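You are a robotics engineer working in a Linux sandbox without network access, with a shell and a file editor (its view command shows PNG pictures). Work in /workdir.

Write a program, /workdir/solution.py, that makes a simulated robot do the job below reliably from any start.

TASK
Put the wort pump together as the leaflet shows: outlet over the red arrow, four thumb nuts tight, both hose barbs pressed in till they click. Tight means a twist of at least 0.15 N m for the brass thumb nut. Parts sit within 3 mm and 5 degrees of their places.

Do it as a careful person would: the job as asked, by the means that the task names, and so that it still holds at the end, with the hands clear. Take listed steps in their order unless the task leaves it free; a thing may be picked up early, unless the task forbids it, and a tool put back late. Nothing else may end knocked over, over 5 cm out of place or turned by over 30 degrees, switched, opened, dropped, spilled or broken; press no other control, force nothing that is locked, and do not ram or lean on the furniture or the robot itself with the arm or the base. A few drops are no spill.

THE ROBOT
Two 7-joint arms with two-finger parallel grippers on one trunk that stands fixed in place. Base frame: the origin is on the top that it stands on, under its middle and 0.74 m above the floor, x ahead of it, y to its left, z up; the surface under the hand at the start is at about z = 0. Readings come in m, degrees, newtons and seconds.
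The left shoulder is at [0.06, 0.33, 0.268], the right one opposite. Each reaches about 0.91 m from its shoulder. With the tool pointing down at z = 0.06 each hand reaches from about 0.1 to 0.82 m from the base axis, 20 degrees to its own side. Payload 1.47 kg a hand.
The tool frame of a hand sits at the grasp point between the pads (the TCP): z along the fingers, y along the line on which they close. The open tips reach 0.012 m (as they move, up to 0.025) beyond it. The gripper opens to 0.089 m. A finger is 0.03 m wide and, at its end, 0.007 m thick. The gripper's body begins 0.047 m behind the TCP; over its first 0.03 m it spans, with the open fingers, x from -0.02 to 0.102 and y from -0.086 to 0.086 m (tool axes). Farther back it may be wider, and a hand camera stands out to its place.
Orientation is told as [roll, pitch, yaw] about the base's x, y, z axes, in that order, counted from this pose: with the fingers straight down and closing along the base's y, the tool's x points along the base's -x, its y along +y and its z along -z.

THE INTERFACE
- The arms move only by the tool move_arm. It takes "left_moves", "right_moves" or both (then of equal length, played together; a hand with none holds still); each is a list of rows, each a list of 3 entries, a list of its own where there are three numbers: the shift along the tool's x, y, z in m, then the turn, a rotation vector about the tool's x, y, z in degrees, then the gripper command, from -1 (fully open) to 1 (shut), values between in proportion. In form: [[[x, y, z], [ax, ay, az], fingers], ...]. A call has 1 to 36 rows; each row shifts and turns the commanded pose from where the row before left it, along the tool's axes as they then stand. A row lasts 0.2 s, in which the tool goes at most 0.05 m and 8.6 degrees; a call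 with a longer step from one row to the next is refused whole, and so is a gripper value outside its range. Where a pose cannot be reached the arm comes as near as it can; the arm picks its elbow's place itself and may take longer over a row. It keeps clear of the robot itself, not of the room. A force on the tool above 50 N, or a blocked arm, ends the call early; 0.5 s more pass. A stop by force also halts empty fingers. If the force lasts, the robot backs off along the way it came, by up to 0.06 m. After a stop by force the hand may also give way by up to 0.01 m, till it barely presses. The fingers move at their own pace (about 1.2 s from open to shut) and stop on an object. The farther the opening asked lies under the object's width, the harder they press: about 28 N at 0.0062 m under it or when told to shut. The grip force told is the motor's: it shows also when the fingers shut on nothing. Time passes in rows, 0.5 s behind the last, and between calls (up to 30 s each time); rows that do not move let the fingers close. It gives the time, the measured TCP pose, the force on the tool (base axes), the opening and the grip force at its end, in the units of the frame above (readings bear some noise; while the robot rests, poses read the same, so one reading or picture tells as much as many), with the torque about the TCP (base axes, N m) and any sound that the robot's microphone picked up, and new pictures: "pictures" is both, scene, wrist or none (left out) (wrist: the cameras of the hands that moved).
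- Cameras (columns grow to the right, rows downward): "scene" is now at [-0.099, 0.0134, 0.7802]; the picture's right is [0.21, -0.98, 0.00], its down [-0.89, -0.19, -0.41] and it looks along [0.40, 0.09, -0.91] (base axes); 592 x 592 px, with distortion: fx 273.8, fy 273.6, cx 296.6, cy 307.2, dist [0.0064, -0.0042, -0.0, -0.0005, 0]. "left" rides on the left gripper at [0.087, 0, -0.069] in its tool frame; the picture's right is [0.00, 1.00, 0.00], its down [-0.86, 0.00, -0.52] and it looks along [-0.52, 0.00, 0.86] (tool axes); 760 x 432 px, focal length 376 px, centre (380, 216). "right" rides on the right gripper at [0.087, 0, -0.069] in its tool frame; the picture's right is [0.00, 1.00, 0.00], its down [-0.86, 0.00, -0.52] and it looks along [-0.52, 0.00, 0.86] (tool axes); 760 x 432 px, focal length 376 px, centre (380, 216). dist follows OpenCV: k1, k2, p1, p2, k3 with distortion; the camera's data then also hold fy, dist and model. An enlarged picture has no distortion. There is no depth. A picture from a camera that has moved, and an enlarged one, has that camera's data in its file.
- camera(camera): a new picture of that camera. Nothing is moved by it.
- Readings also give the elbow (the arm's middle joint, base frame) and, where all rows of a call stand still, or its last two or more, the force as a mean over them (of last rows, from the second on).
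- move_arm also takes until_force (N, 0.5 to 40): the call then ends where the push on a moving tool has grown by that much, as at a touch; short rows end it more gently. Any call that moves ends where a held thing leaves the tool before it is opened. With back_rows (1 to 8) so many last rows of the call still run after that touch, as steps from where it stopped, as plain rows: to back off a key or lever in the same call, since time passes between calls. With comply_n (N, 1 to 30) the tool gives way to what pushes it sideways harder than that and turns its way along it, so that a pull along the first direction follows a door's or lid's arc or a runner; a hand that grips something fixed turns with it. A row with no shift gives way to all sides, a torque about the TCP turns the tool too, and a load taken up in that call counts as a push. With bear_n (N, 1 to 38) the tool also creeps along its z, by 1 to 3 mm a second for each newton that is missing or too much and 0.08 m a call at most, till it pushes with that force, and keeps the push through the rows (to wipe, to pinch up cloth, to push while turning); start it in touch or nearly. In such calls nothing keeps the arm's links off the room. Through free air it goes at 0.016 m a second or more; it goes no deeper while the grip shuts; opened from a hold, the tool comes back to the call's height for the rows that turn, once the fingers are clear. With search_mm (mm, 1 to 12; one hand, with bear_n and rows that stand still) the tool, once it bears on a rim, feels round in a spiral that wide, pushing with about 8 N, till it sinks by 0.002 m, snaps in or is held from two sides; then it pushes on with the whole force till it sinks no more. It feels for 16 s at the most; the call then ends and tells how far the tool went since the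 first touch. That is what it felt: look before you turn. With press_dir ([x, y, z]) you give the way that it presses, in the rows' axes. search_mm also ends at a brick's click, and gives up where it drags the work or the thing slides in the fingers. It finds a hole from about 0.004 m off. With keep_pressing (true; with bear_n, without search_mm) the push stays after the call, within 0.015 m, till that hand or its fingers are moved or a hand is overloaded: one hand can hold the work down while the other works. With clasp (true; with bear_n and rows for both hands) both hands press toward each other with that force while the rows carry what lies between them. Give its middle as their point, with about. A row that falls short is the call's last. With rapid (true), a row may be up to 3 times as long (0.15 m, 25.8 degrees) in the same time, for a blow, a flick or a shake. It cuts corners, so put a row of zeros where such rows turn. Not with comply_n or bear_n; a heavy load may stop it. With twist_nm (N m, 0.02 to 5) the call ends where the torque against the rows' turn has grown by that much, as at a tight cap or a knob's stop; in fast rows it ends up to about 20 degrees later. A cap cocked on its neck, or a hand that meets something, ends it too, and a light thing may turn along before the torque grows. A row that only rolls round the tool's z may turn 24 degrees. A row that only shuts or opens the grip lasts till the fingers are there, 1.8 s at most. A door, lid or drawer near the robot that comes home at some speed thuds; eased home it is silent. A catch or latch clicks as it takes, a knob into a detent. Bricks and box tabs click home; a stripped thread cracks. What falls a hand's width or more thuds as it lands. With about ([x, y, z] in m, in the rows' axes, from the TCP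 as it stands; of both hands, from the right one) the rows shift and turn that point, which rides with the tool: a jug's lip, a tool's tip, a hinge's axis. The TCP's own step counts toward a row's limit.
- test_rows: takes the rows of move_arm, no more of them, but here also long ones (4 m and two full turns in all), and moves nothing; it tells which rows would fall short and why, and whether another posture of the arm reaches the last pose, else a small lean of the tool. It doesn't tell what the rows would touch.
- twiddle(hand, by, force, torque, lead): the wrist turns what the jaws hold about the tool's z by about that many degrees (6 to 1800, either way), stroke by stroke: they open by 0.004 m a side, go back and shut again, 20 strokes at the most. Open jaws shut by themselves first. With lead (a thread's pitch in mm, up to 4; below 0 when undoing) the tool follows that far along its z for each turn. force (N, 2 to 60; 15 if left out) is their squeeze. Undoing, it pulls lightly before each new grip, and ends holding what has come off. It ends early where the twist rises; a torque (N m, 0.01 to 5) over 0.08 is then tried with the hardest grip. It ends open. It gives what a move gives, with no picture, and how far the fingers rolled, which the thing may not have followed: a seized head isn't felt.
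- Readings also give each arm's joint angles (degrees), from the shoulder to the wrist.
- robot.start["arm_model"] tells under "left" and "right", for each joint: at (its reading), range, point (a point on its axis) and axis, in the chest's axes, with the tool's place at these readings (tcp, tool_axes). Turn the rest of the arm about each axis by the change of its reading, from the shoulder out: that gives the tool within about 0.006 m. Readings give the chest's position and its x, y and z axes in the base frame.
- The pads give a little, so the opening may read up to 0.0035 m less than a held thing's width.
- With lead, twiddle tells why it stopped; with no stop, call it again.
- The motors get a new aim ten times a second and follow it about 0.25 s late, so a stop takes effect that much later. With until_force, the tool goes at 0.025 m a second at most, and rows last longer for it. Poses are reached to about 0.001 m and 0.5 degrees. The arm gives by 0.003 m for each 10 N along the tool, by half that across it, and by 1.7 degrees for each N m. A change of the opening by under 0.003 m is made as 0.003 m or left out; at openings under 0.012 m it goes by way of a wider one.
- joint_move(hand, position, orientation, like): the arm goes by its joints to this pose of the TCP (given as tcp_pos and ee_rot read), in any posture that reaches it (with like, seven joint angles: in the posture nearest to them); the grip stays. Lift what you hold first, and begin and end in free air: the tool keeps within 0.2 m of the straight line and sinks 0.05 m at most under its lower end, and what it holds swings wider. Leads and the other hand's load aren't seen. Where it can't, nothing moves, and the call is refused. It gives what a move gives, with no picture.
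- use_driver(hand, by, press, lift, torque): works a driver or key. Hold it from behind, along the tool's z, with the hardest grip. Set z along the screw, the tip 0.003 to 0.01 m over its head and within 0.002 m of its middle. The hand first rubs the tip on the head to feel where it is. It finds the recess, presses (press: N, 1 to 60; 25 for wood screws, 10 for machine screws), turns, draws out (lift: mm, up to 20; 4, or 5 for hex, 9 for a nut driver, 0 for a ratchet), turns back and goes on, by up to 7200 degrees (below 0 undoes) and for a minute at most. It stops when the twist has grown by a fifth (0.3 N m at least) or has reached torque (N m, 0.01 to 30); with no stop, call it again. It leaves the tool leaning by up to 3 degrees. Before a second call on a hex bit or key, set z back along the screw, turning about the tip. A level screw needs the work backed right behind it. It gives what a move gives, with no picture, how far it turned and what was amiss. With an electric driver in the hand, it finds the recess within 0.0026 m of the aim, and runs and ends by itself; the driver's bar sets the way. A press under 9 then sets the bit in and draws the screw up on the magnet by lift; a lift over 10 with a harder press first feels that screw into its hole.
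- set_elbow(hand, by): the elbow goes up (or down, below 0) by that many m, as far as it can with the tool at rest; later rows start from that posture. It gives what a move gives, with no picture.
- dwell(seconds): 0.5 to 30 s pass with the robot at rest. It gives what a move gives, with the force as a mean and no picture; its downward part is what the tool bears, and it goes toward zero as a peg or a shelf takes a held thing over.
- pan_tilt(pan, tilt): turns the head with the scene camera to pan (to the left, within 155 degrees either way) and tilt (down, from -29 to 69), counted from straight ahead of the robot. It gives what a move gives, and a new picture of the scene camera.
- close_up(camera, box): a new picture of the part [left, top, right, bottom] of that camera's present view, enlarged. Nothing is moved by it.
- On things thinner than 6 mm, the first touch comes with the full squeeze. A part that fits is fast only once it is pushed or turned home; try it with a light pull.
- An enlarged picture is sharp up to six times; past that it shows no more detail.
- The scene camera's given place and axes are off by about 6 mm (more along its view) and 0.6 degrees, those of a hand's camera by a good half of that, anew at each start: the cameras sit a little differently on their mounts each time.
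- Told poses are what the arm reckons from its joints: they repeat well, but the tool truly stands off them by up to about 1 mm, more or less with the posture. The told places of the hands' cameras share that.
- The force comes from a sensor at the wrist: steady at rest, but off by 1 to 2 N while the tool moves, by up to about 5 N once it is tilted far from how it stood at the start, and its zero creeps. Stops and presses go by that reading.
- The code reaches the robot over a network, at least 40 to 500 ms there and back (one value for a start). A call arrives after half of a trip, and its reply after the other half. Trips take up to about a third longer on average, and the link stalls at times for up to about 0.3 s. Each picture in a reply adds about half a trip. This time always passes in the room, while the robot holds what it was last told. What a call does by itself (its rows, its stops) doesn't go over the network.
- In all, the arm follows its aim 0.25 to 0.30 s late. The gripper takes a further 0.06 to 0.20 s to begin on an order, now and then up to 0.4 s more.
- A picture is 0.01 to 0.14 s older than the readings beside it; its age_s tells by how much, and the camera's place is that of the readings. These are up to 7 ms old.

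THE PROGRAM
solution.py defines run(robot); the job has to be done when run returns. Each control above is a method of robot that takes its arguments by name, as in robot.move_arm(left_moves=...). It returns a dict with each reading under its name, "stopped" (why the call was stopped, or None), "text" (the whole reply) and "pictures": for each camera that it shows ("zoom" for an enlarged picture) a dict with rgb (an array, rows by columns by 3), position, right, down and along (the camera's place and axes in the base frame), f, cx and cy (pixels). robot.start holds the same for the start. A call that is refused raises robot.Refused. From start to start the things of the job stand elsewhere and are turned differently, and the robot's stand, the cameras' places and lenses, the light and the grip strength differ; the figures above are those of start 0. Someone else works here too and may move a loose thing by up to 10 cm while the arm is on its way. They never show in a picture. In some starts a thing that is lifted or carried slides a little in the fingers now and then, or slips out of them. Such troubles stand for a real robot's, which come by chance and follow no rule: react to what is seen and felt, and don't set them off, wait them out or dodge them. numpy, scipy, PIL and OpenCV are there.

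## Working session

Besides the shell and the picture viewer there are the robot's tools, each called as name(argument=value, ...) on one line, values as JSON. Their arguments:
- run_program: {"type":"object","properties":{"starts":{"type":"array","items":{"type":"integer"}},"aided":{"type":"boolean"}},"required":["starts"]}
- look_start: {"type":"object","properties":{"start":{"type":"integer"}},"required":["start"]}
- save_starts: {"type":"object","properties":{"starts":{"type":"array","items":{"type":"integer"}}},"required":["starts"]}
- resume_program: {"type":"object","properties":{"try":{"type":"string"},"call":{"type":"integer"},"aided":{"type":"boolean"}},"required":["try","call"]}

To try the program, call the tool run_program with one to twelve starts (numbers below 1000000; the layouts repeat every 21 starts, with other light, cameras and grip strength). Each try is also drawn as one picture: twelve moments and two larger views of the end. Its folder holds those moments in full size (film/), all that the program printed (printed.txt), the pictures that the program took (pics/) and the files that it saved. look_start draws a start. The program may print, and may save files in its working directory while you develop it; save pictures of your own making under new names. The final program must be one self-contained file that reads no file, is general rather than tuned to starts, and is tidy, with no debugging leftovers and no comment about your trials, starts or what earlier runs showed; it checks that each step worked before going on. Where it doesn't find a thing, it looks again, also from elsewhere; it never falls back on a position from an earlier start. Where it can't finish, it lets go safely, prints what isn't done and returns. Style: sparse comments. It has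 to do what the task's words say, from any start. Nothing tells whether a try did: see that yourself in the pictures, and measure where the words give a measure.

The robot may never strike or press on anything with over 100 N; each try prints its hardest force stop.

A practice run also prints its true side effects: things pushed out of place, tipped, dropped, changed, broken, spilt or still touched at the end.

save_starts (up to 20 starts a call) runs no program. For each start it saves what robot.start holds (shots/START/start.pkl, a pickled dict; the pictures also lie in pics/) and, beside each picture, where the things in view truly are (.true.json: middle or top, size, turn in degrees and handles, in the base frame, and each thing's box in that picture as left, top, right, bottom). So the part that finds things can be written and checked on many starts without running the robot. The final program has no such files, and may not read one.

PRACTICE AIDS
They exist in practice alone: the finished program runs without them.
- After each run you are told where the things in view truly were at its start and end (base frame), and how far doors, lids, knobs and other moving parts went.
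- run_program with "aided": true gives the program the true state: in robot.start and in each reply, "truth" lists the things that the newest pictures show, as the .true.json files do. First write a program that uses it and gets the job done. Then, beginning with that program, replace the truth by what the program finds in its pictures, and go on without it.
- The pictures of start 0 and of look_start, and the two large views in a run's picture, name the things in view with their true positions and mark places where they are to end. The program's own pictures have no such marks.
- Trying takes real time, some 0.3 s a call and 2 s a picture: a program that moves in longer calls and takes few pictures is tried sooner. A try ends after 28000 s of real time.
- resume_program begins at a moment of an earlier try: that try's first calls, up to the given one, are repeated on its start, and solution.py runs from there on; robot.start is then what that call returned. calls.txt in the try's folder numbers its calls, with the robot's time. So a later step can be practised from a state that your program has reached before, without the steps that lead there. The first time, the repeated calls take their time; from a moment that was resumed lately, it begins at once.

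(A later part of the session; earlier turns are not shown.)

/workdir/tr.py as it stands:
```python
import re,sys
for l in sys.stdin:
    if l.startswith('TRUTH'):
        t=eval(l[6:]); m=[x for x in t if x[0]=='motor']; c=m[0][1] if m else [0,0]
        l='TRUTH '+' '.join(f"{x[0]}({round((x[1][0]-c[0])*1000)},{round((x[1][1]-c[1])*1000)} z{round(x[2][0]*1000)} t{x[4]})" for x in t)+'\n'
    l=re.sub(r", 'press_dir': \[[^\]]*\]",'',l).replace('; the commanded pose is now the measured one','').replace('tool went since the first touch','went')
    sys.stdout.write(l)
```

```bash
cd /workdir && cat src/80_handle.py src/90_job.py exp/dev.py exp/e7.py exp/off.py
```

```text
# ---------------------------------------------------------------- taking and placing

def nearest_turn(kind, place, hold, tool):
    """The tool frame nearest to this one that puts the held part in its place."""
    now = inverse(place) @ tool @ hold.T
    yaw = np.degrees(np.arctan2(now[1, 0] - now[0, 1], now[0, 0] + now[1, 1]))
    symmetry = SHAPES[kind].symmetry
    yaw = symmetry * round(yaw / symmetry) if symmetry else yaw
    return place @ frame(yawed(yaw)) @ inverse(hold.T)


def likeliest_shift(shift, ray, radius):
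    """One picture tells depth poorly: put a seen shift, along its line of sight, where it is likeliest."""
    depth = shift @ ray
    across = shift - depth * ray
    slid = np.linalg.norm(across) > 0.0013
    weights = np.array([1, 1, 0.04 if slid else 1]) / 0.0007 ** 2
    trust = (radius / 2e-5) ** 2
    depth = (trust * depth - weights @ (across * ray)) / (trust + weights @ ray ** 2)
    return (across + depth * ray) * (1 if slid else 0.6)


class Handler(Planner):
    def measure(self, hand, part):
        """Find a loose part closely, in an enlarged picture."""
        shape = part.shape
        view = self.look(hand, part.middle, 1.3 * max(2.9 * shape.radius, shape.height) + 0.016)
        view = view.behind(s for other in self.parts if other is not part for s in other.solids())
        match, T = align(view, shape, part.T, 0.007)
        share, T = fit(view, shape, T, yaw_spread(shape, T), reach=0.002)
        dbg("measure", part.kind, round(match, 2), round(share, 2), T[:3, 3].round(4), round(heading(T[:3, 0]), 1))
        keep(view, shape, T, "measure")
        if share < 0.35:
            part.score *= 0.5
            raise Setback(f"the {part.kind} does not look as it should")
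        part.T = T

    def take(self, part, way):
        hand, hold = way.hand, way.hold
        self.travel(hand, way.postures[0], way.postures[1:])
        self.note(self.look(hand), hand)
        if part not in self.parts or np.linalg.norm(part.middle - apply(way.tool @ hold.T, part.shape.middle)) > 0.03:
            self.stale, self.hint = True, part.middle
            self.unseen |= np.linalg.norm(self.spots - part.middle, axis=1) < 0.15
            raise Setback(f"the {part.kind} is no longer there")
        self.line(hand, opening=hold.width + PICK_PLAY)
        self.measure(hand, part)
        ways = [w for w in self.ways_to_take(hand, part, hold) if angle_between(w.tool, way.tool) < 20]
        if not ways:
            raise Setback(f"the {part.kind} lies otherwise than it seemed")
        tool = min(ways, key=lambda w: angle_between(w.tool, way.tool)).tool
        above = shifted(tool, lift_for(part) * UP)
        self.line(hand, above @ frame(p=(0, 0, -0.6 * PICK_BACK)))
        try:
            self.glide(hand, above, 0.005)
            self.glide(hand, tool, 0.004)
            self.line(hand, opening=0)
            if not self.holds(hand, hold.width):
                self.line(hand, opening=hold.width + PICK_PLAY)
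                raise Setback(f"the jaws did not close on the {part.kind}")
            self.parts.remove(part)
            offset = (inverse(self.pose(hand)) @ tool)[:3, 3] * (1, 0, 1)
            hand.load, hand.hold = part, Hold(shifted(hold.T, offset), hold.width)
        finally:
            self.line(hand, above, step=0.008)
            self.line(hand, above @ frame(p=(0, 0, -PICK_BACK)), step=0.02)
        self.check_load(hand)

    def holds(self, hand, width):
        return width - 0.0048 < self.width(hand) < width + 0.002

    def check_load(self, hand):
        """Make sure that the hand still holds its part; if not, the part has to be looked for."""
        if self.holds(hand, hand.hold.width):
            return
        kind, hand.load, hand.hold = hand.load.kind, None, None
        self.mishaps, self.stale, self.hint = True, True, self.pose(hand)[:3, 3] * (1, 1, 0)
        self.unseen |= np.linalg.norm(self.spots - self.hint, axis=1) < 0.25
        raise Setback(f"the {kind} has left the {hand.name} hand")

    def measure_load(self, hand):
        """Find how the part sits in the jaws, and tell whether it has moved there."""
        shape, tool, middle = hand.load.shape, self.pose(hand), hand.load.shape.middle
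        T, axes = tool @ hand.hold.T, tool[:3, :3]
        view = self.look(hand, apply(T, middle), 1.25 * max(2.9 * shape.radius, shape.height) + 0.014)
        starts = [align(view, shape, nudged(T, np.array([0, 0, 0, 0, tilt, 0]), axes, middle), 0.009, tool[:3, 0])
                  for tilt in (0, 5, -5, 10, -10, 16, -16, 23, -23)]
        spin = 1.5 * bool(shape.symmetry)
        level_share, straight = fit(view, shape, starts[0][1], (0.002, 0.0005, 0.002, 0, 0, spin), axes, 0.002)
        share, tilted = fit(view, shape, max(starts, key=lambda start: start[0])[1],
                            (0.002, 0.0005, 0.002, 0.4, 2.5, spin), axes, 0.002)
        seen = straight if level_share > 0.8 * share else tilted
        shift = apply(seen, middle) - apply(T, middle)
        likeliest = likeliest_shift(shift, unit(apply(seen, middle) - view.eye), shape.radius)
        dbg("in hand", hand.load.kind, round(level_share, 2), round(share, 2), "shift", (axes.T @ shift * 1000).round(1), (axes.T @ likeliest * 1000).round(1), "turn", *[(axes.T @ Rotation.from_matrix(X[:3, :3] @ T[:3, :3].T).as_rotvec(degrees=True)).round(1) for X in (seen, tilted)])
        keep(view, shape, seen, "load")
        if max(level_share, share) < 0.3:
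            hand.hold.failures += 1
            raise Setback(f"the {hand.load.kind} does not show in the jaws as it should")
        hand.hold.T = inverse(tool) @ shifted(seen, likeliest - shift)
        return np.linalg.norm(likeliest) > 0.002 or angle_between(seen, T) > 3

    def pump_in_view(self, hand):
        towards = apply(inverse(self.pose(hand)) @ self.motor.T, (0, 0, 0.11)) - CAMERA_AT
        return unit(towards) @ CAMERA_LOOK > np.cos(np.radians(24))

    def sight_pump(self, hand):
        """Find the pump closely, as this hand reckons places in its present posture."""
        view = self.look(hand, apply(self.motor.T, (0, 0, 0.1)), 0.15)
        if hand.load:
            view = view.behind(Part(hand.load.kind, self.pose(hand) @ hand.hold.T).solids(0.002))
        self.move_motor(self.match_pump(view, self.doubt))
        self.doubt = 0.012

    def let_go(self, hand, place):
        """Open the jaws a little and rise clear of the part."""
        part, width = hand.load, hand.hold.width
        part.T, part.score, hand.load, hand.hold = place, 1.0, None, None
        self.line(hand, opening=width + SEAT_PLAY)
        self.rise(hand)
        return part

    def set_down(self, hand, places):
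        """Put the held part on the first of these places that the hand can get to."""
        for place in places:
            for way in self.ways_to_put(hand, hand.load.kind, hand.hold, place, 0.008)[:1]:
                self.travel(hand, way.postures[0], way.postures[1:])
                self.check_load(hand)
                self.line(hand, shifted(way.tool, 0.025 * UP))
                self.line(hand, shifted(way.tool, -0.0005 * UP), step=0.0025, until_force=4)
                return self.parts.append(self.let_go(hand, place))
        raise Setback(f"no way to set the {hand.load.kind} down")

    def put_aside(self, hand):
        self.set_down(hand, [T for spot in self.free_spots(hand.load) for T in self.layovers(hand.load, spot)])


# ---------------------------------------------------------------- the job

@dataclass
class Step:
    """A part, its seat on the motor, and the heights above that where it meets its guide and where it comes to rest."""
    kind: str
    seat_mm: tuple
    entry: float
    proud: float = 0.0
    part: Part = None
    delivered: bool = False
    turned: float = 0.0

    @property
    def rest(self):
        return frame(p=np.array(self.seat_mm) / 1000 + self.proud * UP)


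def leaflet_steps():
    return [Step("housing", (0, 0, 66), 0.043), Step("shaft", (0, 0, 69), 0.012), Step("washer", (0, 0, 78), 0.039),
            Step("impeller", (0, 0, 83), 0.034), Step("washer", (0, 0, 106), 0.011), Step("seal", (0, 0, 106), 0.006),
            *(Step("sleeve", (x, y, 94), 0.037) for x, y in STUDS_MM), Step("cover", (0, 0, 112), 0.019),
            *(Step("nut", (x, y, 120), 0.011, 0.006) for x, y in STUDS_MM),
            Step("blue barb", (0, 0, 128), 0.012, 0.0015), Step("red barb", (62, 0, 104), 0.012, 0.0015)]


TRIES = 8
NUT_PITCH, NUT_TWIST = 0.001, 0.245
BARB_PUSHES = (24, 33)


class Job(Handler):
    def __init__(self, robot):
        super().__init__(robot)
        self.steps = leaflet_steps()

    def persist(self, action, *arguments):
        """Try an action till it works, choosing the arms' ways more freely each time."""
        for tried in range(1, TRIES + 1):
            self.variety = 0.05 * (tried - 1)
            try:
                if self.stale and self.parts:
                    self.resurvey()
                return action(*arguments)
            except Exception as why:
                dbg("SETBACK", why, "" if isinstance(why, Setback) else _tb.format_exc())
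                if tried == TRIES:
                    raise
                print(f"Trying again: {why}.")

    def prepare(self):
        self.persist(self.survey)
        hands = sorted(self.hands, key=lambda hand: abs(np.linalg.norm(hand.arm.base - self.motor.T[:3, 3]) - 0.42))
        self.persist(self.calibrate, hands[0])

    def do(self, step):
        self.persist(self.mount, step)
        if step.proud:
            self.persist(self.tighten if step.kind == "nut" else self.press_home, step)

    # ---- bringing a part to its seat

    def mount(self, step):
        if not step.delivered:
            hand = self.fetch(step.kind, step.rest)
            self.insert(hand, step)
            self.let_go(hand, self.motor.T @ step.rest)
            step.delivered = hand
        self.confirm(step.delivered, step)

    def fetch(self, kind, seat):
        """Get a part of this kind into a hand that can seat it."""
        for hand in [hand for hand in self.hands if hand.load]:
            self.check_load(hand)
            if hand.hold.failures < 2 and self.ways_to_seat(hand, kind, hand.hold, seat):
                return hand
            self.put_aside(hand)
        for _ in range(4):
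            self.search(kind)
            self.hint, known = None, {}
            parts = self.loose(kind)[:COUNTS[kind] - sum(part.kind == kind for part in self.fitted)]
            parts = [part for part in parts if part.T[2, 3] > 0.06] or parts
            plans = [(way, part, None) for part in parts for way in [self.direct_plan(part, seat, known)] if way]
            for part in parts:
                plan = None if plans else self.relay_plan(part, seat, known)
                plans += [(plan[0], part, plan[1])] if plan else []
            if not plans:
                self.inspect(parts[0].middle, parts[0].middle[None])
                raise Setback(f"no way to take the {kind}")
            way, part, layover = max(plans, key=lambda plan: plan[0].merit)
            dbg("plan", kind, part.middle.round(3), way.hand.name, "lean", round(way.hold.lean), "merit", round(way.merit, 2), layover is not None)
            if not way.hand.calibrated:
                self.calibrate(way.hand)
                continue
            self.take(part, way)
            if layover is None:
                return way.hand
            self.set_down(way.hand, [layover])
        raise Setback(f"the {kind} could not be brought to the pump")

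    def hover(self, hand, step):
        """Bring the held part over its seat, and measure how it is held."""
        for _ in range(3):
            ways = self.ways_to_seat(hand, step.kind, hand.hold, step.rest)
            if not ways:
                break
            self.travel(hand, ways[0].postures[0], ways[0].postures[1:])
            self.check_load(hand)
            if not self.measure_load(hand):
                return ways[0]
        hand.hold.failures += 1
        raise Setback(f"no way to seat the {step.kind} as it is held")

    def insert(self, hand, step):
        way, entry = self.hover(hand, step), step.entry - step.proud
        high = hand.aim
        try:
            if not self.pump_in_view(hand):
                self.glide(hand, shifted(way.tool, (entry + 0.012 - way.drop) * UP), 0.005)
            if self.pump_in_view(hand):
                self.sight_pump(hand)
            place = self.motor.T @ step.rest
            if step.kind in ("washer", "impeller"):
                place = self.over_shaft(hand, place)
            tool = nearest_turn(step.kind, place, hand.hold, self.pose(hand))
            self.glide(hand, shifted(tool, (entry + 0.004) * UP), 0.005)
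            self.lower(hand, tool, way.drop)
        except Setback:
            hand.hold.failures += not self.stale
            self.withdraw(hand, high[2, 3])
            raise

    def over_shaft(self, hand, place):
        """The place, moved to lie right under the tip of the shaft."""
        shaft = next(part for part in self.fitted if part.kind == "shaft")
        view = self.look(hand, apply(shaft.T, (0, 0, 0.04)), 0.04)
        view = view.behind(s for part in self.fitted if part is not shaft for s in part.solids())
        view = view.behind(Part(hand.load.kind, self.pose(hand) @ hand.hold.T).solids(0.001))
        match, T = align(view, shaft.shape, shaft.T, 0.003)
        share, T = fit(view, shaft.shape, T, (0.002, 0.002, 0, 0, 0, 0), reach=0.0008)
        dbg("shaft", round(match, 2), round(share, 2), ((T - shaft.T)[:3, 3] * 1000).round(2))
        keep(view, shaft.shape, T, "shaft")
        return shifted(place, (T - shaft.T)[:3, 3] * (share > 0.4))

    def lower(self, hand, tool, drop):
        """Bring the part down to within drop of its seat, feeling for the way wherever it catches."""
        caught = self.line(hand, shifted(tool, (drop or -0.002) * UP), step=0.003, until_force=6)["stopped"]
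        for searches in range(5):
            self.check_load(hand)
            left = self.pose(hand)[2, 3] - tool[2, 3] - drop
            dbg("lowered", hand.load.kind, ((self.pose(hand) - tool)[:3, 3] * 1000).round(1), "drop", drop, bool(caught))
            if left < (0.0012 if caught and drop and not searches else 0.0026):
                return
            if searches < 4:
                self.line(hand, bear_n=6 if "barb" in hand.load.kind else 9, search_mm=3, press_dir=(-tool[2, :3]).tolist())
        raise Setback(f"the {hand.load.kind} does not go down to its seat")

    def withdraw(self, hand, height):
        """Lift the part off the pump again; where it sticks, leave it there to be taken anew."""
        goal = shifted(hand.aim, (height - hand.aim[2, 3]) * UP)
        if self.line(hand, goal, step=0.005, until_force=12)["stopped"] and hand.load:
            self.check_load(hand)
            self.parts.append(self.let_go(hand, self.pose(hand) @ hand.hold.T))

    def confirm(self, hand, step):
        """Make sure by a picture that the part is on its seat."""
        if step.part is None:
            step.part = Part(step.kind, self.motor.T @ step.rest)
            step.part.seat = step.rest
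            self.parts.append(step.part)
        part = step.part
        for tried in range(2):
            if tried or not self.pump_in_view(hand):
                merits, postures, _ = self.viewpoints(hand, part.middle, 0.17, (10,))
                self.travel(hand, postures[np.argmax(merits)])
            view = self.look(hand, apply(self.motor.T, (0, 0, 0.11)), 0.14)
            self.move_motor(self.match_pump(view, self.doubt))
            view = view.behind(s for other in self.parts if other is not part for s in other.solids())
            heights = np.arange(0, step.entry + 0.004, 0.002)
            matches = [align(view, part.shape, shifted(part.T, z * UP), 0)[0] for z in heights]
            dbg("confirm", step.kind, np.round(matches, 2).tolist())
            keep(view, part.shape, part.T, "confirm")
            if matches[0] > 0.3 and np.argmax(matches) < 2:
                return

    # ---- fastening

    def approach(self, way, opening):
        """Go above the way's end, and give that end as the hand reckons it from there."""
        hand, before = way.hand, self.motor.T
        self.line(hand, opening=opening)
        self.travel(hand, way.postures[0], way.postures[1:])
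        self.sight_pump(hand)
        return frame(way.tool[:3, :3], apply(self.motor.T @ inverse(before), way.tool[:3, 3]))

    def seated(self, step):
        step.proud = 0.0
        step.part.seat = step.rest
        self.move_motor(self.motor.T)

    def tighten(self, step):
        way, span = self.screwing_plan(step.part)
        hand = way.hand
        dbg("screw", hand.name, span, round(way.merit, 2), way.postures[1].round(), way.postures[-1].round())
        if not hand.calibrated:
            self.calibrate(hand)
        tool = self.approach(way, NUT_OPEN)
        try:
            self.line(hand, shifted(tool, 0.025 * UP))
            self.glide(hand, tool, 0.004)
            self.screw(hand, step, span)
        finally:
            self.line(hand, opening=NUT_OPEN)
            self.rise(hand)
        self.seated(step)

    def roll(self, hand, by, pace, **options):
        """Turn the held nut, following its thread."""
        count, lead = int(np.ceil(by / pace)), 1.3 * NUT_PITCH / 360
        rows = [[[0, 0, lead * by / count], [0, 0, by / count], 1]] * count
        return self.play(hand, rows, hand.aim @ frame(yawed(by), (0, 0, lead * by)), **options)

    def can_roll(self, hand, by):
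        rows = [[[0, 0, 0], [0, 0, 24], grip_for(hand.opening)]] * int(by // 24)
        return "fall short" not in self.call("test_rows", **{hand.name + "_moves": rows})["text"]

    def regrip(self, hand, home, rolled):
        """Open, roll back to the start of the stroke, and shut again."""
        back, count = (inverse(hand.aim) @ home)[:3, 3], int(abs(rolled) // 24.01) + 1
        still, opened = [0, 0, 0], grip_for(NUT_OPEN)
        rows = [[(yawed(rolled * i / count) @ back / count).tolist(), [0, 0, -rolled / count], opened]
                for i in range(count)]
        self.play(hand, [[still, still, opened], *rows, [still, still, 1]], home)

    def screw(self, hand, step, span):
        """Turn the nut stroke by stroke: fast till it is nearly down, slowly till it is snug, then bit by bit."""
        while span > 48 and not self.can_roll(hand, span):
            span -= 48
        home, thread = hand.aim, 360 * step.proud / NUT_PITCH
        rolled, snug, nudges, at_rest = 0.0, False, 0, [self.read(hand, "wrist_torque")[2]]
        self.line(hand, opening=0)
        while step.turned < thread + 800:
            if rolled > span - 6:
                self.regrip(hand, home, rolled)
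                rolled = 0.0
                at_rest.append(self.read(hand, "wrist_torque")[2])
            if not self.holds(hand, GRIPS["nut"][0]):
                raise Setback("the jaws did not close on the nut")
            free = thread - 100 - step.turned
            if snug:
                self.roll(hand, 6, 6)
            else:
                by, pace = (min(span - rolled, free), 24) if free > 12 else (span - rolled, 8)
                snug = bool(self.roll(hand, by, pace, twist_nm=0.12)["stopped"])
            now = wrap(heading((inverse(home) @ hand.aim)[:3, 0]) - span / 2) + span / 2
            step.turned, rolled = step.turned + now - rolled, min(now, span)
            twist = self.read(hand, "wrist_torque")[2] - np.median(at_rest)
            dbg("stroke", round(step.turned), snug, self.read(hand, "wrist_force"), round(twist, 2))
            if SHORT: return
            nudges = (nudges + 1) * snug
            if twist > NUT_TWIST and step.turned < thread - 500:
                raise Setback("the nut sticks before it is down")
            if twist > NUT_TWIST:
                return
            snug = snug and (nudges < 8 or twist > 0.08)
        raise Setback("the nut turns without getting tight")

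    def press_home(self, step):
        way = self.pressing_plan(step.part)
        hand = way.hand
        if not hand.calibrated:
            self.calibrate(hand)
        tool = self.approach(way, 0)
        try:
            self.line(hand, shifted(tool, 0.012 * UP))
            if not self.line(hand, shifted(tool, -0.012 * UP), step=0.003, until_force=4)["stopped"]:
                raise Setback(f"the {step.kind} is not there to be pressed")
            for force in BARB_PUSHES:
                text = self.play(hand, [[[0, 0, 0], [0, 0, 0], 1]] * 6, hand.aim, bear_n=force)["text"]
                dbg("press", force, ((self.pose(hand) - tool)[:3, 3] * 1000).round(1), "snap" in text)
                if "snap" in text or "click" in text:
                    return self.seated(step)
        finally:
            self.rise(hand)
            self.line(hand, opening=NUT_OPEN)
        raise Setback(f"the {step.kind} did not click")

    def stand_down(self):
        for hand in self.hands:
            if hand.load:
                self.put_aside(hand)
            self.park(hand)

import pickle as _pk, time as _tm, traceback as _tb
_LOG=[]; _OUT=open('out.txt','w'); _T0=_tm.time()
def dbg(*a): print(*a,file=_OUT,flush=True)
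_call=Rig.call
CAP=2700
class Cap(BaseException): pass
def _logged(self,control,**kw):
    if _tm.time()-_T0>CAP: raise Cap()
    try: r=_call(self,control,**kw)
    except self.robot.Refused as e:
        dbg('   REFUSED',control,e); raise
    e=dict(control=control,kw=kw,text=r['text'],truth=r.get('truth'),state={k:v for k,v in self.state.items() if k not in('pictures','text','truth','arm_model')},mounts={h.name:h.mount.copy() for h in self.hands})
    if r.get('pictures'): e['pics']={k:{a:b for a,b in p.items() if a!='rgb'} for k,p in r['pictures'].items()}
    _LOG.append(e)
    h=kw.get('hand') or ('left' if 'left_moves' in kw else 'right' if 'right_moves' in kw else None); s=self.state
    extra=' / '.join(l for l in r['text'].split('\n') if not l.startswith(('left_','right_','chest','head pan','clock','stops so far')))
    opts={k:v for k,v in kw.items() if not k.endswith('_moves') and k not in('hand','position','orientation','like')}
    if h and control!='test_rows': dbg(f'   {len(_LOG)} {control[:5]} {h[0]} t{s["clock"]} r{_tm.time()-_T0:.0f}',s[h+'_tcp_pos'],s[h+'_ee_rot'],'F',s[h+'_wrist_force'],'w',s[h+'_width'],s[h+'_finger_force'],opts or '',extra[:260])
    else: dbg(f'   {len(_LOG)} {control}',opts or '',extra[:200] if control=='test_rows' else '')
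    return r
Rig.call=_logged
def _save(robot): _pk.dump(dict(log=_LOG,start={k:v for k,v in robot.start.items() if k!='pictures'}),open('log.pkl','wb')); dbg('real',round(_tm.time()-_T0),'cpu',round(_tm.process_time()))
import os as _os
_os.makedirs('ov',exist_ok=True)
def keep(view,shape,T,tag):
    im=view.rgb.copy()
    for u in view.outline(shape,T)[1]: im[int(round(u[1])),int(round(u[0]))]=(255,0,255)
    cv2.imwrite(f'ov/{len(_LOG):03d}_{tag}.jpg',im[...,::-1],[1,92])
    _LOG[-1].setdefault('fits',[]).append(dict(tag=tag,T=T.copy(),blockers=[(type(b).__name__,dict(b.__dict__)) for b in view.blockers]))
def tell():
    t=next((e['truth'] for e in _LOG[::-1] if e['truth']),[]); m=[x for x in t if x['name']=='pump motor']
    dbg('TRUTH',[(x['name'].split()[-1],x['centre'],x['foot_top_z'],x['yaw'],x['tilt']) for x in t if x['foot_top_z'][1]>0.06])
def snapshot(g,i):
    def enc(p): return dict(kind=p.kind,T=p.T,score=p.score,seat=p.seat)
    d={k:v for k,v in g.__dict__.items() if k not in('robot','state','hands','parts','motor','board','room','steps')}
    d['parts']=[enc(p) for p in g.parts]; d['room']=[dict(s.__dict__) for s in g.room]; d['step']=i
    d['hands']=[{k:v for k,v in h.__dict__.items() if k not in('arm','load','hold')} for h in g.hands]
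    d['start']={k:_START[k] for k in('arm_model','chest position')}
    _pk.dump(d,open(f'state_{i:02d}_call{len(_LOG)+_BASE}.pkl','wb'))
_BASE=0; _START=None
def restore(robot,cls,blob):
    global _BASE,_START
    import base64,zlib
    d,_BASE=_pk.loads(zlib.decompress(base64.b64decode(blob))); _START=d.pop('start')
    g=cls.__new__(cls); g.robot,g.state=robot,robot.start; g.hands=[]
    for hd in d.pop('hands'):
        h=Hand.__new__(Hand); h.__dict__.update(hd); h.arm=Arm(_START['arm_model'][h.name],np.array(_START['chest position'])); h.load=h.hold=None; g.hands.append(h)
    g.parts=[]
    for e in d.pop('parts'):
        p=Part(e['kind'],e['T']); p.score,p.seat=e['score'],e['seat']; g.parts.append(p)
    g.motor,g.board=[next(p for p in g.parts if p.kind==k) for k in('motor','board')]
    g.room=[]
    for e in d.pop('room'): s=Solid.__new__(Solid); s.__dict__.update(e); g.room.append(s)
    g.steps=leaflet_steps(); g.variety,g.random,g.stale,g.doubt=0,np.random.default_rng(0),False,0.012
    i=d.pop('step'); g.__dict__.update(d); return g,i
SHORT=False; TRIES=5
_seated=Job.seated
Job.seated=lambda self,step: None if SHORT else _seated(self,step)
def run(robot):
    global _START,SHORT
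    i=-1
    try:
        if STATE: g,first=restore(robot,Job,STATE)
        else:
            _START=robot.start; g=Job(robot); g.prepare(); first=0
            dbg([(p.kind,p.middle.round(3).tolist(),round(p.score,2)) for p in g.parts])
        for i,s in list(enumerate(g.steps))[first:LAST]:
            SHORT=i in SHORTS
            snapshot(g,i); dbg('=== step',i,s.kind,'real',round(_tm.time()-_T0)); g.do(s); tell()
        snapshot(g,LAST); g.stand_down()
    except (Exception,Cap): dbg(_tb.format_exc()); print('ERR at',i)
    try: dbg('mounts',[(h.mount[:3,3]*1000).round(2) for h in g.hands])
    except Exception: pass
    _save(robot)
exec(open('/workdir/exp/lib.py').read())
def dbg(*a): pass
def keep(*a): pass
SHORT=False
def world(run,step,call=None):
    """Job restored from a snapshot, with the readings of a call"""
    f=glob.glob(f'/workdir/runs/{run}/state_{step:02d}_*.pkl')[0]; d=pickle.load(open(f,'rb'))
    L=pickle.load(open(f'/workdir/runs/{run}/log.pkl','rb')); n=call or int(f.split('call')[1][:-4])
    st=d.pop('start'); g=Job.__new__(Job); g.robot=None; g.state=L['log'][n-1]['state']; g.hands=[]
    for hd in d.pop('hands'):
        h=Hand.__new__(Hand); h.__dict__.update(hd); h.arm=Arm(st['arm_model'][h.name],np.array(st['chest position'])); h.load=h.hold=None; g.hands.append(h)
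    g.parts=[]
    for e in d.pop('parts'):
        p=Part(e['kind'],e['T']); p.score,p.seat=e['score'],e['seat']; g.parts.append(p)
    g.motor,g.board=[next(p for p in g.parts if p.kind==k) for k in('motor','board')]
    g.room=[]
    for e in d.pop('room'): s=Solid.__new__(Solid); s.__dict__.update(e); g.room.append(s)
    g.steps=leaflet_steps(); d.pop('step'); g.__dict__.update(d); return g,L['log']
```

```bash
cd /workdir && cat exp/lib.py exp/t3.py build.py o.sh /tmp/q.py /tmp/a.py; ls runs; ls runs/024_start106 runs/024_start106/ov | head -60
```

```text
import pickle,time,sys,glob,json,os
sys.path.insert(0,'/workdir')
from mont import mont
from PIL import Image
for _f in sorted(glob.glob('/workdir/src/[1-9]*.py')): exec(compile(open(_f).read(),_f,'exec'))
NAME={'pump motor':'motor','pump housing':'housing','thrust washer':'washer','impeller':'impeller','housing seal':'seal','pump cover':'cover','stud sleeve':'sleeve','brass thumb nut':'nut','blue hose barb':'blue barb','red hose barb':'red barb','ceramic shaft':'shaft'}
def load(run):
    L=pickle.load(open(f'/workdir/runs/{run}/log.pkl','rb'))
    for i,e in enumerate(L['log']):
        for k,p in e.get('pics',{}).items():
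            p['file']=None
    files=sorted(f for f in glob.glob(f'/workdir/runs/{run}/pics/*.png') if not os.path.basename(f).startswith('000'))
    pics=[p for e in L['log'] for p in e.get('pics',{}).values()]
    assert len(pics)==len(files),(len(pics),len(files))
    for p,f in zip(pics,files): p['file']=f
    return L
def pic(e):
    p=dict(list(e['pics'].values())[0]); p['rgb']=np.array(Image.open(p['file']).convert('RGB')); return p
def view_of(e,mount=True):
    h=e['kw'].get('camera'); return View(pic(e),e['mounts'][h] if mount and h in HANDS else np.eye(4))
def truth_frame(t):
    k=NAME.get(t['name']); c=np.array(t['centre'],float); R=yawed(t['yaw'])
    if k is None: return None,None
    if 'barb' in k and t['tilt']>45: R=R@turn((0,1,0),90)
    o=c-R@(0.0145 if k=='housing' else 0,0,SHAPES[k].height/2)
    return k,frame(R,o)
def draw(im,v,shape,T,col=(255,0,255),blockers=(),s=1):
    for u in v.outline(shape,T)[1]:
        u=(u+0.5)*s-0.5
        if 0<=u[0]<im.shape[1]-1 and 0<=u[1]<im.shape[0]-1: im[int(round(u[1])),int(round(u[0]))]=col

class FR:
    def __init__(s,st):
        s.start=dict(st); s.start.setdefault('pictures',{h:dict(f=376,rgb=np.zeros((432,760,3))) for h in HANDS})
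exec(open('/workdir/exp/lib.py').read())
from collections import defaultdict
S=defaultdict(list); ims=[]
runs=sys.argv[1:] or [f'007_start{n}' for n in (0,22,2,24,4,26,6,32,12,16)]
for run in runs:
    L=load(run); g=Rig(FR(L['start'])); t0=time.time()
    truth=[truth_frame(t) for t in {str(t['centre']):t for e in L['log'] for t in e['truth'] or []}.values()]
    board=None; best={}
    for e in L['log']:
        if 'pics' not in e: continue
        v=view_of(e); g.state=e['state']
        if e['control']=='pan_tilt': g.map_room(v)
        bl=g.room[-1:]+CAMERA_MAST[:3]+[Balls(*(lambda c,r:(c[0],r))(*g.body(h))) for h in g.hands if h.name!=e['kw'].get('camera')]
        if e['kw'].get('camera') in HANDS:
            c,r=g.body(g.hands[HANDS.index(e['kw']['camera'])]); bl.append(Balls(c[0,:6],r[:6])); h=g.hands[HANDS.index(e['kw']['camera'])]; bl+=finger_solids(g.pose(h),g.width(h))
        v.blockers=bl
        if e['control']=='pan_tilt':
            F=detect(v,('motor',),g.bench)[:1]+detect(v,('board',),g.bench)[:1]
            for p in F: 
                T=[T for k,T in truth if k==p.kind]
                if T: print('   motor',round(p.score,2),(p.T-T[0])[:2,3].round(3),round(wrap(heading(p.T[:,0])-heading(T[0][:,0]),180),1))
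        else: F=detect(v,[k for k in LOOKS if k not in('motor','board')],g.bench,list(best.values()))
        im=v.rgb.copy(); bad=False
        for p in F:
            if p.kind in('motor','board'): best[p.kind]=p
            d=min([(np.linalg.norm(Part(k,T).middle-p.middle),angle_between(T,p.T)) for k,T in truth if k==p.kind] or [(9,9)])
            S[p.kind].append((p.score,d[0]*1000)); draw(im,v,p.shape,p.T)
            cv2.putText(im,f'{p.kind} {p.score:.2f}',tuple(v.project(p.middle).astype(int)+(10,-10)),0,.5,(255,255,0),1)
            if 0.03<d[0]<9 or (d[0]<9 and (p.kind=='housing') and d[1]>10): print(run,'odd',p.kind,round(p.score,2),p.middle.round(3),np.round(d,3)); bad=True
        for k,T in truth:
            if k and k not in best and e['control']!='pan_tilt' and v.contains(v.project(Part(k,T).middle),35) and not hidden(bl+[s for p in best.values() for s in p.solids()],v.eye,Part(k,T).middle[None]+(0,0,.004))[0] and not any(p.kind==k and np.linalg.norm(Part(k,T).middle-p.middle)<.03 for p in F):
                print(run,'miss',k,os.path.basename(pic(e)['file'])); bad=True; cv2.circle(im,tuple(v.project(T[:3,3]).astype(int)),25,(255,0,0),1)
        if bad: ims.append(im)
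    print(run,list(best),round(time.time()-t0))
for k,r in S.items(): print(k,len(r),np.percentile([x[0] for x in r],(0,5,25,50,95)).round(2))
pickle.dump(ims,open('/tmp/ims.pkl','wb'))
if ims: mont(ims[:12],'/workdir/pics/t3_%s.png'%runs[0],4,0.66)
"""python build.py EXP LAST SHORTS [state.pkl] -> development solution.py"""
import sys,glob,pickle,zlib,base64,re
src=''.join(open(f).read() for f in sorted(glob.glob('/workdir/src/[1-9]*.py')))
src=src.split('\ndef run(robot):')[0]
state=None
if len(sys.argv)>4:
    f=sys.argv[4]; call=int(re.search(r'call(\d+)',f).group(1)); state=base64.b64encode(zlib.compress(pickle.dumps((pickle.load(open(f,'rb')),call)))).decode(); print('resume at call',call)
out=src+open('/workdir/exp/dev.py').read()+f'\nLAST={sys.argv[2]}\nSHORTS={sys.argv[3]}\nSTATE={state!r}\n'+open(f'/workdir/exp/{sys.argv[1]}.py').read()
compile(out,'solution.py','exec'); open('/workdir/solution.py','w').write(out)
#!/bin/bash
# o.sh RUN [grep pattern]
sed 's/\(left\|right\) joints allow[^/]*//; s/the force on the tool changed by as much as was asked; the commanded pose now lies on the row.s line, as far along as the tool got/FORCE/' /workdir/runs/$1*/out.txt | python /workdir/tr.py | grep -E "${2:-.}" | cut -c1-${3:-330}
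import pickle,sys
L=pickle.load(open(f'/workdir/runs/{sys.argv[1]}/log.pkl','rb'))['log']
n=int(sys.argv[2]); seen={}
for e in L[:n]:
    if e['truth']:
        names={t['name'] for t in e['truth']}
        for k in names: seen[k]=[(t['centre'],t['yaw'],t['tilt']) for t in e['truth'] if t['name']==k]
for k,v in seen.items(): print(k,v)
print({k:v for k,v in L[n-1]['state'].items() if 'joint' in k or 'elbow' in k or 'torque' in k})
exec(open('/workdir/exp/off.py').read())
g,L=world('024_start106',6); h=g.hands[1]; p=min(g.loose('sleeve'),key=lambda p:np.linalg.norm(p.middle[:2]-(0.144,0.156)))
w=g.direct_plan(p,g.steps[6].rest,{}); print(w.hand.name,w.postures.round(),g.joints(h).round(),g.joints(g.hands[0]).round())
gaps=g.gaps(w.hand); print(gaps(np.linspace(g.joints(w.hand),w.postures[0],8)).round(3))
idle=g.other(w.hand); c,r=g.body(w.hand,np.array([*np.linspace(g.joints(w.hand),w.postures[0],6)[1:],w.postures[1]])); O=np.vstack([g.joints(idle),g.rests(idle)]); B,R=g.body(idle,O)
print([(int(o[0]),round(gap_between(c,r,b[None,5:],R[5:]).min(),3)) for o,b in zip(O,B)])
002_start0
003_start14
004_start14
005_start14
006_start6
007_start0
007_start12
007_start16
007_start2
007_start22
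007_start24
007_start26
007_start32
007_start4
007_start6
008_start2
009_start2
010_start2
011_start2
012_start2
013_start2
014_start2
015_start2
016_start2
017_start2
018_start2
019_start2
020_start2
021_start2
022_start105
022_start106
022_start108
022_start109
022_start110
022_start111
022_start112
022_start113
022_start114
022_start115
022_start116
022_start117
023_start112
024_start105
024_start106
024_start108
024_start109
024_start110
024_start111
024_start112
024_start113
024_start114
024_start115
024_start116
024_start117
025_start0
026_start0
runs/024_start106:
calls.txt
film
film.png
log.pkl
out.txt
ov
pics
printed.txt
solution.py
state_00_call21.pkl
state_01_call41.pkl
state_02_call70.pkl
state_03_call92.pkl
state_04_call117.pkl
state_05_call141.pkl
state_06_call173.pkl
state_07_call195.pkl
state_08_call220.pkl
state_09_call242.pkl
state_10_call262.pkl
state_11_call285.pkl
state_12_call319.pkl

runs/024_start106/ov:
014_pump.jpg
016_pump.jpg
019_pump.jpg
021_pump.jpg
025_measure.jpg
034_load.jpg
035_pump.jpg
041_confirm.jpg
041_pump.jpg
044_pump.jpg
046_pump.jpg
048_pump.jpg
050_pump.jpg
054_measure.jpg
063_load.jpg
064_pump.jpg
070_confirm.jpg
070_pump.jpg
075_measure.jpg
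084_load.jpg
085_pump.jpg
086_shaft.jpg
092_confirm.jpg
092_pump.jpg
098_measure.jpg
107_load.jpg
108_pump.jpg
109_shaft.jpg
115_confirm.jpg
115_pump.jpg
117_confirm.jpg
117_pump.jpg
123_measure.jpg
133_load.jpg
134_pump.jpg
```

```bash
cd /workdir && sed -i '1a def dbg(*a): pass\ndef keep(*a): pass' exp/t3.py && (time python exp/t3.py 007_start0 007_start22 007_start2 007_start24 007_start4) 2>&1 | tail -40; ./o.sh 024_start106 'SETBACK|=== step' 200
```

```text
   motor 0.48 [-0.006  0.001] 0.3
007_start0 miss housing 012_left.png
007_start0 miss nut 021_right.png
007_start0 ['motor', 'board'] 17
   motor 0.55 [0.015 0.01 ] 0.6
007_start22 miss housing 012_left.png
007_start22 ['motor', 'board'] 17
   motor 0.59 [0.01  0.008] -0.6
007_start2 miss nut 020_right.png
007_start2 miss red barb 020_right.png
007_start2 ['motor', 'board'] 16
   motor 0.44 [ 0.001 -0.001] 0.5
007_start24 odd housing 0.45 [0.242 0.225 0.025] [1.30000e-02 1.79306e+02]
007_start24 ['motor', 'board'] 15
   motor 0.48 [0.006 0.002] -1.4
007_start4 miss nut 015_left.png
007_start4 ['motor', 'board'] 20
motor 5 [0.44 0.45 0.48 0.48 0.58]
board 5 [0.79 0.79 0.8  0.83 0.88]
sleeve 69 [0.6  0.67 0.74 0.84 0.94]
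housing 20 [0.45 0.49 0.65 0.7  0.75]
cover 15 [0.5  0.51 0.57 0.65 0.83]
nut 67 [0.58 0.76 0.87 0.9  0.96]
seal 28 [0.49 0.58 0.72 0.78 0.89]
washer 40 [0.59 0.76 0.8  0.83 0.87]
blue barb 18 [0.06 0.1  0.34 0.43 0.72]
red barb 20 [0.05 0.09 0.17 0.38 0.65]
shaft 14 [0.33 0.35 0.38 0.48 0.84]
impeller 19 [0.22 0.49 0.64 0.69 0.77]

real	1m26.187s
user	1m53.425s
sys	0m0.735s
=== step 0 housing real 62
=== step 1 shaft real 120
=== step 2 washer real 202
=== step 3 impeller real 246
=== step 4 washer real 301
=== step 5 seal real 354
SETBACK the jaws did not close on the seal 
=== step 6 sleeve real 421
=== step 7 sleeve real 480
SETBACK no free way for the right arm 
SETBACK no free way for the right arm 
=== step 8 sleeve real 542
=== step 9 sleeve real 591
=== step 10 cover real 628
=== step 11 nut real 689
=== step 12 nut real 770
SETBACK the nut has left the right hand 
SETBACK the right hand did not get where it should: stopped in row 14 (right hand): FORCE 
SETBACK the jaws did not close on the nut 
SETBACK the jaws did not close on the nut 
SETBACK the right hand did not get where it should: stopped in row 6 (right hand): FORCE 
SETBACK the right hand did not get where it should: stopped in row 6 (right hand): FORCE 
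SETBACK the right hand did not get where it should: stopped in row 6 (right hand): FORCE 
    snapshot(g,i); dbg('=== step',i,s.kind,'real',round(_tm.time()-_T0)); g.do(s); tell()
```

```bash
cd /workdir && for n in 105 106 108 109 110 111 112 113 114 115 116 117; do echo "--- $n: $(grep -c '=== step' runs/024_start$n/out.txt) steps"; grep -E 'SETBACK' runs/024_start$n/out.txt | cut -c1-150 | uniq -c | head -8; done
```

```text
--- 105: 4 steps
      2 SETBACK the housing lies otherwise than it seemed 
      1 SETBACK the left arm stopped: stopped (left hand): the held thing left the tool; the commanded pose is now the measured one 
      1 SETBACK the washer has left the left hand 
      1 SETBACK the jaws did not close on the washer 
      1 SETBACK the washer lies otherwise than it seemed 
      1 SETBACK the jaws did not close on the washer 
--- 106: 14 steps
      1 SETBACK the jaws did not close on the seal 
      2 SETBACK no free way for the right arm 
      1 SETBACK the nut has left the right hand 
      1 SETBACK the right hand did not get where it should: stopped in row 14 (right hand): the force on the tool changed by as much as was asked; the command
      2 SETBACK the jaws did not close on the nut 
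      3 SETBACK the right hand did not get where it should: stopped in row 6 (right hand): the force on the tool changed by as much as was asked; the commande
--- 108: 10 steps
      1 SETBACK the jaws did not close on the sleeve 
      1 SETBACK the sleeve is no longer there 
      3 SETBACK the right hand did not get where it should: stopped in row 5 (right hand): the force on the tool changed by as much as was asked; the commande
--- 109: 4 steps
      5 SETBACK the jaws did not close on the washer 
--- 110: 16 steps
      1 SETBACK the shaft is no longer there 
      1 SETBACK the sleeve is no longer there 
      1 SETBACK the sleeve does not look as it should 
      2 SETBACK the cover does not go down to its seat 
      3 SETBACK the nut is no longer there 
--- 111: 3 steps
      5 SETBACK the pump is not where it was 
--- 112: 12 steps
      1 SETBACK the right arm stopped: stopped (right hand): the held thing left the tool; the commanded pose is now the measured one 
      1 SETBACK the housing has left the right hand 
      1 SETBACK the impeller has left the left hand 
      1 SETBACK the left arm stopped: stopped (left hand): the held thing left the tool; the commanded pose is now the measured one 
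      1 SETBACK the jaws did not close on the washer 
      5 SETBACK unsupported operand type(s) for *: 'NoneType' and 'float' Traceback (most recent call last):
--- 113: 16 steps
      1 SETBACK the pump is not where it was 
      2 SETBACK the jaws did not close on the washer 
      2 SETBACK the jaws did not close on the seal 
      1 SETBACK the left arm stopped: stopped (left hand): the held thing left the tool; the commanded pose is now the measured one 
      1 SETBACK the seal has left the left hand 
      1 SETBACK the sleeve is no longer there 
      2 SETBACK the left hand did not get where it should: None 
      3 SETBACK the right hand did not get where it should: None 
--- 114: 12 steps
      1 SETBACK the housing lies otherwise than it seemed 
      1 SETBACK the seal has left the right hand 
      5 SETBACK unsupported operand type(s) for *: 'NoneType' and 'float' Traceback (most recent call last):
--- 115: 6 steps
      1 SETBACK the left arm stopped: stopped (left hand): the held thing left the tool; the commanded pose is now the measured one 
      1 SETBACK the housing has left the left hand 
      1 SETBACK the jaws did not close on the impeller 
      1 SETBACK the impeller is no longer there 
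      5 SETBACK the jaws did not close on the washer 
--- 116: 17 steps
      3 SETBACK the jaws did not close on the washer 
      5 SETBACK no way to take the blue barb 
--- 117: 4 steps
      1 SETBACK 'NoneType' object has no attribute 'failures' Traceback (most recent call last):
      2 SETBACK the left arm stopped: stopped (left hand): the held thing left the tool; the commanded pose is now the measured one 
      1 SETBACK the washer has left the left hand 
      1 SETBACK no free way for the right arm 
```

```bash
cd /workdir && ./o.sh 024_start106 . 220 | sed -n '/=== step 6/,/=== step 8/p' | grep -v TRUTH | head -70; python /tmp/a.py
```

```text
=== step 6 sleeve real 421
plan sleeve [0.412 0.116 0.009] right lean 0 merit 1.5 False
   174 joint r t227.0 r426 [0.4023, 0.0908, 0.1782] [-0.1, -0.1, -89.9] F [0.3, -0.2, -0.3] w 0.0139 0.0  
   175 joint r t228.0 r427 [0.4122, 0.1164, 0.0976] [-0.1, -0.3, -89.8] F [-0.2, -0.1, -0.3] w 0.0139 0.0  
   176 camera {'camera': 'right'} 
   177 move_ r t230.0 r431 [0.4121, 0.1164, 0.0979] [0.0, -0.1, -90.0] F [0.1, -0.4, -0.2] w 0.0241 0.1  
   178 close_up {'camera': 'right', 'box': [284, 155, 470, 261]} 
measure sleeve 0.85 0.46 [0.4122 0.1159 0.    ] 0.0
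   179 move_ r t231.0 r433 [0.4125, 0.1159, 0.0779] [0.0, -0.2, -90.0] F [0.0, -0.2, 0.1] w 0.0241 0.0  
   180 move_ r t232.8 r435 [0.4121, 0.1161, 0.0477] [0.0, -0.2, -90.0] F [0.0, 0.0, 0.1] w 0.0241 0.0 {'until_force': 7} 
   181 move_ r t234.3 r436 [0.4125, 0.1166, 0.0294] [0.0, -0.2, -90.0] F [-0.2, -0.6, 0.3] w 0.0241 0.0 {'until_force': 7} 
   182 move_ r t235.7 r438 [0.4126, 0.1166, 0.0294] [0.0, -0.2, -90.0] F [-0.1, -0.6, 0.4] w 0.0145 27.6  
   183 move_ r t236.9 r440 [0.4124, 0.1161, 0.0477] [0.0, -0.2, -90.0] F [0.1, -0.3, -0.2] w 0.0145 27.8  
   184 move_ r t238.1 r441 [0.4123, 0.1156, 0.0984] [0.0, -0.1, -90.0] F [0.2, 0.4, -0.2] w 0.0145 27.7  
   185 joint r t239.3 r443 [0.368, 0.1067, 0.1572] [0.0, -0.2, -90.0] F [-0.1, -0.3, -0.1] w 0.0145 27.9  
   186 joint r t240.6 r445 [0.2621, 0.0977, 0.1986] [0.0, 0.4, -91.6] F [-0.1, -0.3, 0.0] w 0.0145 27.4  
   187 close_up {'camera': 'right', 'box': [246, 241, 505, 388]} 
in hand sleeve 0.81 0.82 shift [ 2.  -0.2 -2.6] [-0.1 -0.1 -0.3] turn [0. 0. 0.] [ 0.1 -0.1  0. ]
   188 close_up {'camera': 'right', 'box': [72, 0, 681, 346]} 
pump 0.71 0.62 [0.1 0.2 0.5] 0.21
   189 move_ r t242.9 r450 [0.2619, 0.0983, 0.1649] [-0.1, 0.3, -91.5] F [-0.2, 0.1, -0.1] w 0.0145 27.7 {'until_force': 7} 
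   190 move_ r t244.4 r454 [0.2623, 0.0983, 0.1587] [-0.1, 0.3, -91.5] F [0.1, -0.9, 0.5] w 0.0145 27.6 {'until_force': 6} / stopped in row 5 (right hand): FORCE
lowered sleeve [ 0.3 -0.  35.1] drop 0.0 True
   191 move_ r t248.8 r472 [0.2622, 0.0972, 0.1236] [0.2, 0.4, -91.5] F [-0.1, -0.3, 0.5] w 0.0145 28.1 {'bear_n': 9, 'search_mm': 3} / the right went: [-0.0001, -0.0012, -0.0351] / stopped in row 1 (right hand): it sank
lowered sleeve [ 0.2 -1.1  0. ] drop 0.0 True
   192 move_ r t249.9 r475 [0.2623, 0.0972, 0.1235] [0.2, 0.4, -91.5] F [-0.2, -0.2, 0.1] w 0.0191 0.0  
   193 move_ r t251.3 r477 [0.2618, 0.0971, 0.1641] [0.2, 0.5, -91.5] F [-0.1, -0.1, 0.2] w 0.0191 0.1  
   194 move_ r t252.1 r478 [0.2619, 0.0971, 0.193] [0.2, 0.4, -91.5] F [0.2, -0.4, -0.2] w 0.0191 0.1  
   195 close_up {'camera': 'right', 'box': [64, 0, 688, 355]} 
pump 0.71 0.64 [ 0.3 -0.2  0.2] 0.06
confirm sleeve [0.67, 0.7, 0.42, 0.35, 0.28, 0.18, 0.13, 0.14, 0.21, 0.17, -0.01, -0.08, -0.07, -0.08, -0.04, -0.07, -0.0, -0.01, -0.06, -0.06, -0.04]
=== step 7 sleeve real 480
plan sleeve [0.144 0.156 0.009] right lean 0 merit 1.42 False
   196 joint l t255.0 r483 [0.201, 0.1871, 0.4551] [-0.1, 0.0, -117.1] F [-0.1, -0.1, -0.7] w 0.0264 0.0  
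   197 joint l t256.6 r486 [0.0592, 0.1292, 0.4553] [0.0, 0.0, -161.3] F [-0.4, -0.2, -0.3] w 0.0264 0.0  
   198 joint r t258.1 r488 [0.2179, 0.0878, 0.2511] [0.3, 0.4, -91.5] F [-0.1, -0.1, -0.1] w 0.0191 0.0  
   199 joint r t259.2 r489 [0.1454, 0.0908, 0.1366] [2.2, -2.2, -60.6] F [-0.2, -0.1, -0.1] w 0.0191 0.1  
   200 joint r t260.5 r490 [0.1433, 0.1569, 0.098] [0.0, -0.2, -44.9] F [-0.8, 0.5, 0.1] w 0.0191 0.1  
   201 camera {'camera': 'right'} 
   202 move_ r t261.9 r493 [0.1438, 0.156, 0.0976] [0.1, 0.1, -45.0] F [-0.1, -0.2, 0.0] w 0.0244 0.0  
   203 close_up {'camera': 'right', 'box': [303, 161, 487, 265]} 
measure sleeve 0.8 0.49 [0.152  0.1604 0.    ] 0.0
   204 move_ r t262.9 r495 [0.1514, 0.1606, 0.0781] [0.1, 0.1, -44.9] F [-0.1, -0.2, 0.2] w 0.0244 0.0  
   205 move_ r t264.7 r496 [0.1515, 0.1601, 0.0477] [0.1, 0.0, -45.0] F [0.3, -0.4, 0.2] w 0.0244 0.1 {'until_force': 7} 
   206 move_ r t266.2 r498 [0.1519, 0.1598, 0.0294] [0.1, 0.0, -45.0] F [-0.2, -0.1, 0.2] w 0.0244 0.0 {'until_force': 7} 
   207 move_ r t267.6 r499 [0.152, 0.16, 0.0293] [0.1, 0.0, -45.0] F [-0.1, -0.2, 0.3] w 0.0136 28.0  
   208 move_ r t268.8 r502 [0.1519, 0.1598, 0.0477] [0.1, 0.0, -45.0] F [-0.1, 0.0, 0.0] w 0.0136 27.9  
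   209 move_ r t270.0 r505 [0.1521, 0.1603, 0.0981] [0.1, 0.0, -45.0] F [0.1, -0.1, -0.4] w 0.0136 27.7  
SETBACK no free way for the right arm 
SETBACK no free way for the right arm 
   210 joint r t273.5 r512 [0.0926, 0.0927, 0.0931] [2.3, -0.6, -52.1] F [0.1, 0.2, -0.3] w 0.0136 28.2  
   211 joint r t274.8 r514 [0.228, -0.0017, 0.2016] [15.5, -6.7, -99.7] F [-0.2, -0.5, 0.0] w 0.0136 27.1  
   212 joint r t276.5 r517 [0.2659, 0.1938, 0.1997] [-0.1, 0.1, -91.9] F [0.3, 0.0, -0.1] w 0.0136 27.5  
   213 close_up {'camera': 'right', 'box': [246, 238, 505, 386]} 
in hand sleeve 0.77 0.78 shift [ 1.5  0.1 -2.8] [-0.3  0.1 -0.5] turn [0. 0. 0.] [-0.2 -0.2 -0. ]
   214 close_up {'camera': 'right', 'box': [141, 140, 611, 408]} 
pump 0.47 0.71 [-0.2 -1.1 -1.3] 0.15
   215 move_ r t279.2 r523 [0.2645, 0.1928, 0.1627] [-0.1, 0.0, -91.9] F [0.2, -0.3, 0.2] w 0.0136 28.1 {'until_force': 7} 
   216 move_ r t282.7 r533 [0.2649, 0.193, 0.1233] [0.1, 0.1, -91.9] F [0.7, -1.1, 5.2] w 0.0136 27.9 {'until_force': 6} 
lowered sleeve [0.3 0.4 1. ] drop 0.0 False
   217 move_ r t284.4 r538 [0.2649, 0.1928, 0.1232] [-0.1, 0.0, -91.9] F [0.0, -0.2, 0.0] w 0.0197 0.1  
   218 move_ r t285.7 r540 [0.2646, 0.1929, 0.1597] [-0.1, 0.1, -91.9] F [0.1, -0.1, -0.2] w 0.0197 0.1  
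   219 move_ r t286.5 r541 [0.2649, 0.1923, 0.1898] [-0.1, 0.0, -92.0] F [0.4, -0.5, -0.5] w 0.0197 0.0  
   220 close_up {'camera': 'right', 'box': [139, 161, 615, 431]} 
pump 0.59 0.61 [0.1 0.7 1. ] 0.35
confirm sleeve [0.68, 0.7, 0.57, 0.39, 0.25, 0.16, 0.12, 0.13, 0.18, 0.16, 0.06, 0.01, 0.03, -0.07, -0.14, -0.15, -0.05, 0.02, 0.04, 0.04, -0.01]
=== step 8 sleeve real 542Traceback (most recent call last):
  File "/tmp/a.py", line 3, in <module>
    w=g.direct_plan(p,g.steps[6].rest,{}); print(w.hand.name,w.postures.round(),g.joints(h).round(),g.joints(g.hands[0]).round())
  File "/workdir/src/70_plan.py", line 136, in direct_plan
    for hold in sorted(holds_on(part), key=lambda hold: hold.cost):
                       ~~~~~~~~^^^^^^
  File "/workdir/src/70_plan.py", line 87, in holds_on
    return list(upright_holds(part) if part.upright else lying_holds(part))
                                       ^^^^^^^^^^^^
AttributeError: 'Part' object has no attribute 'upright'
```

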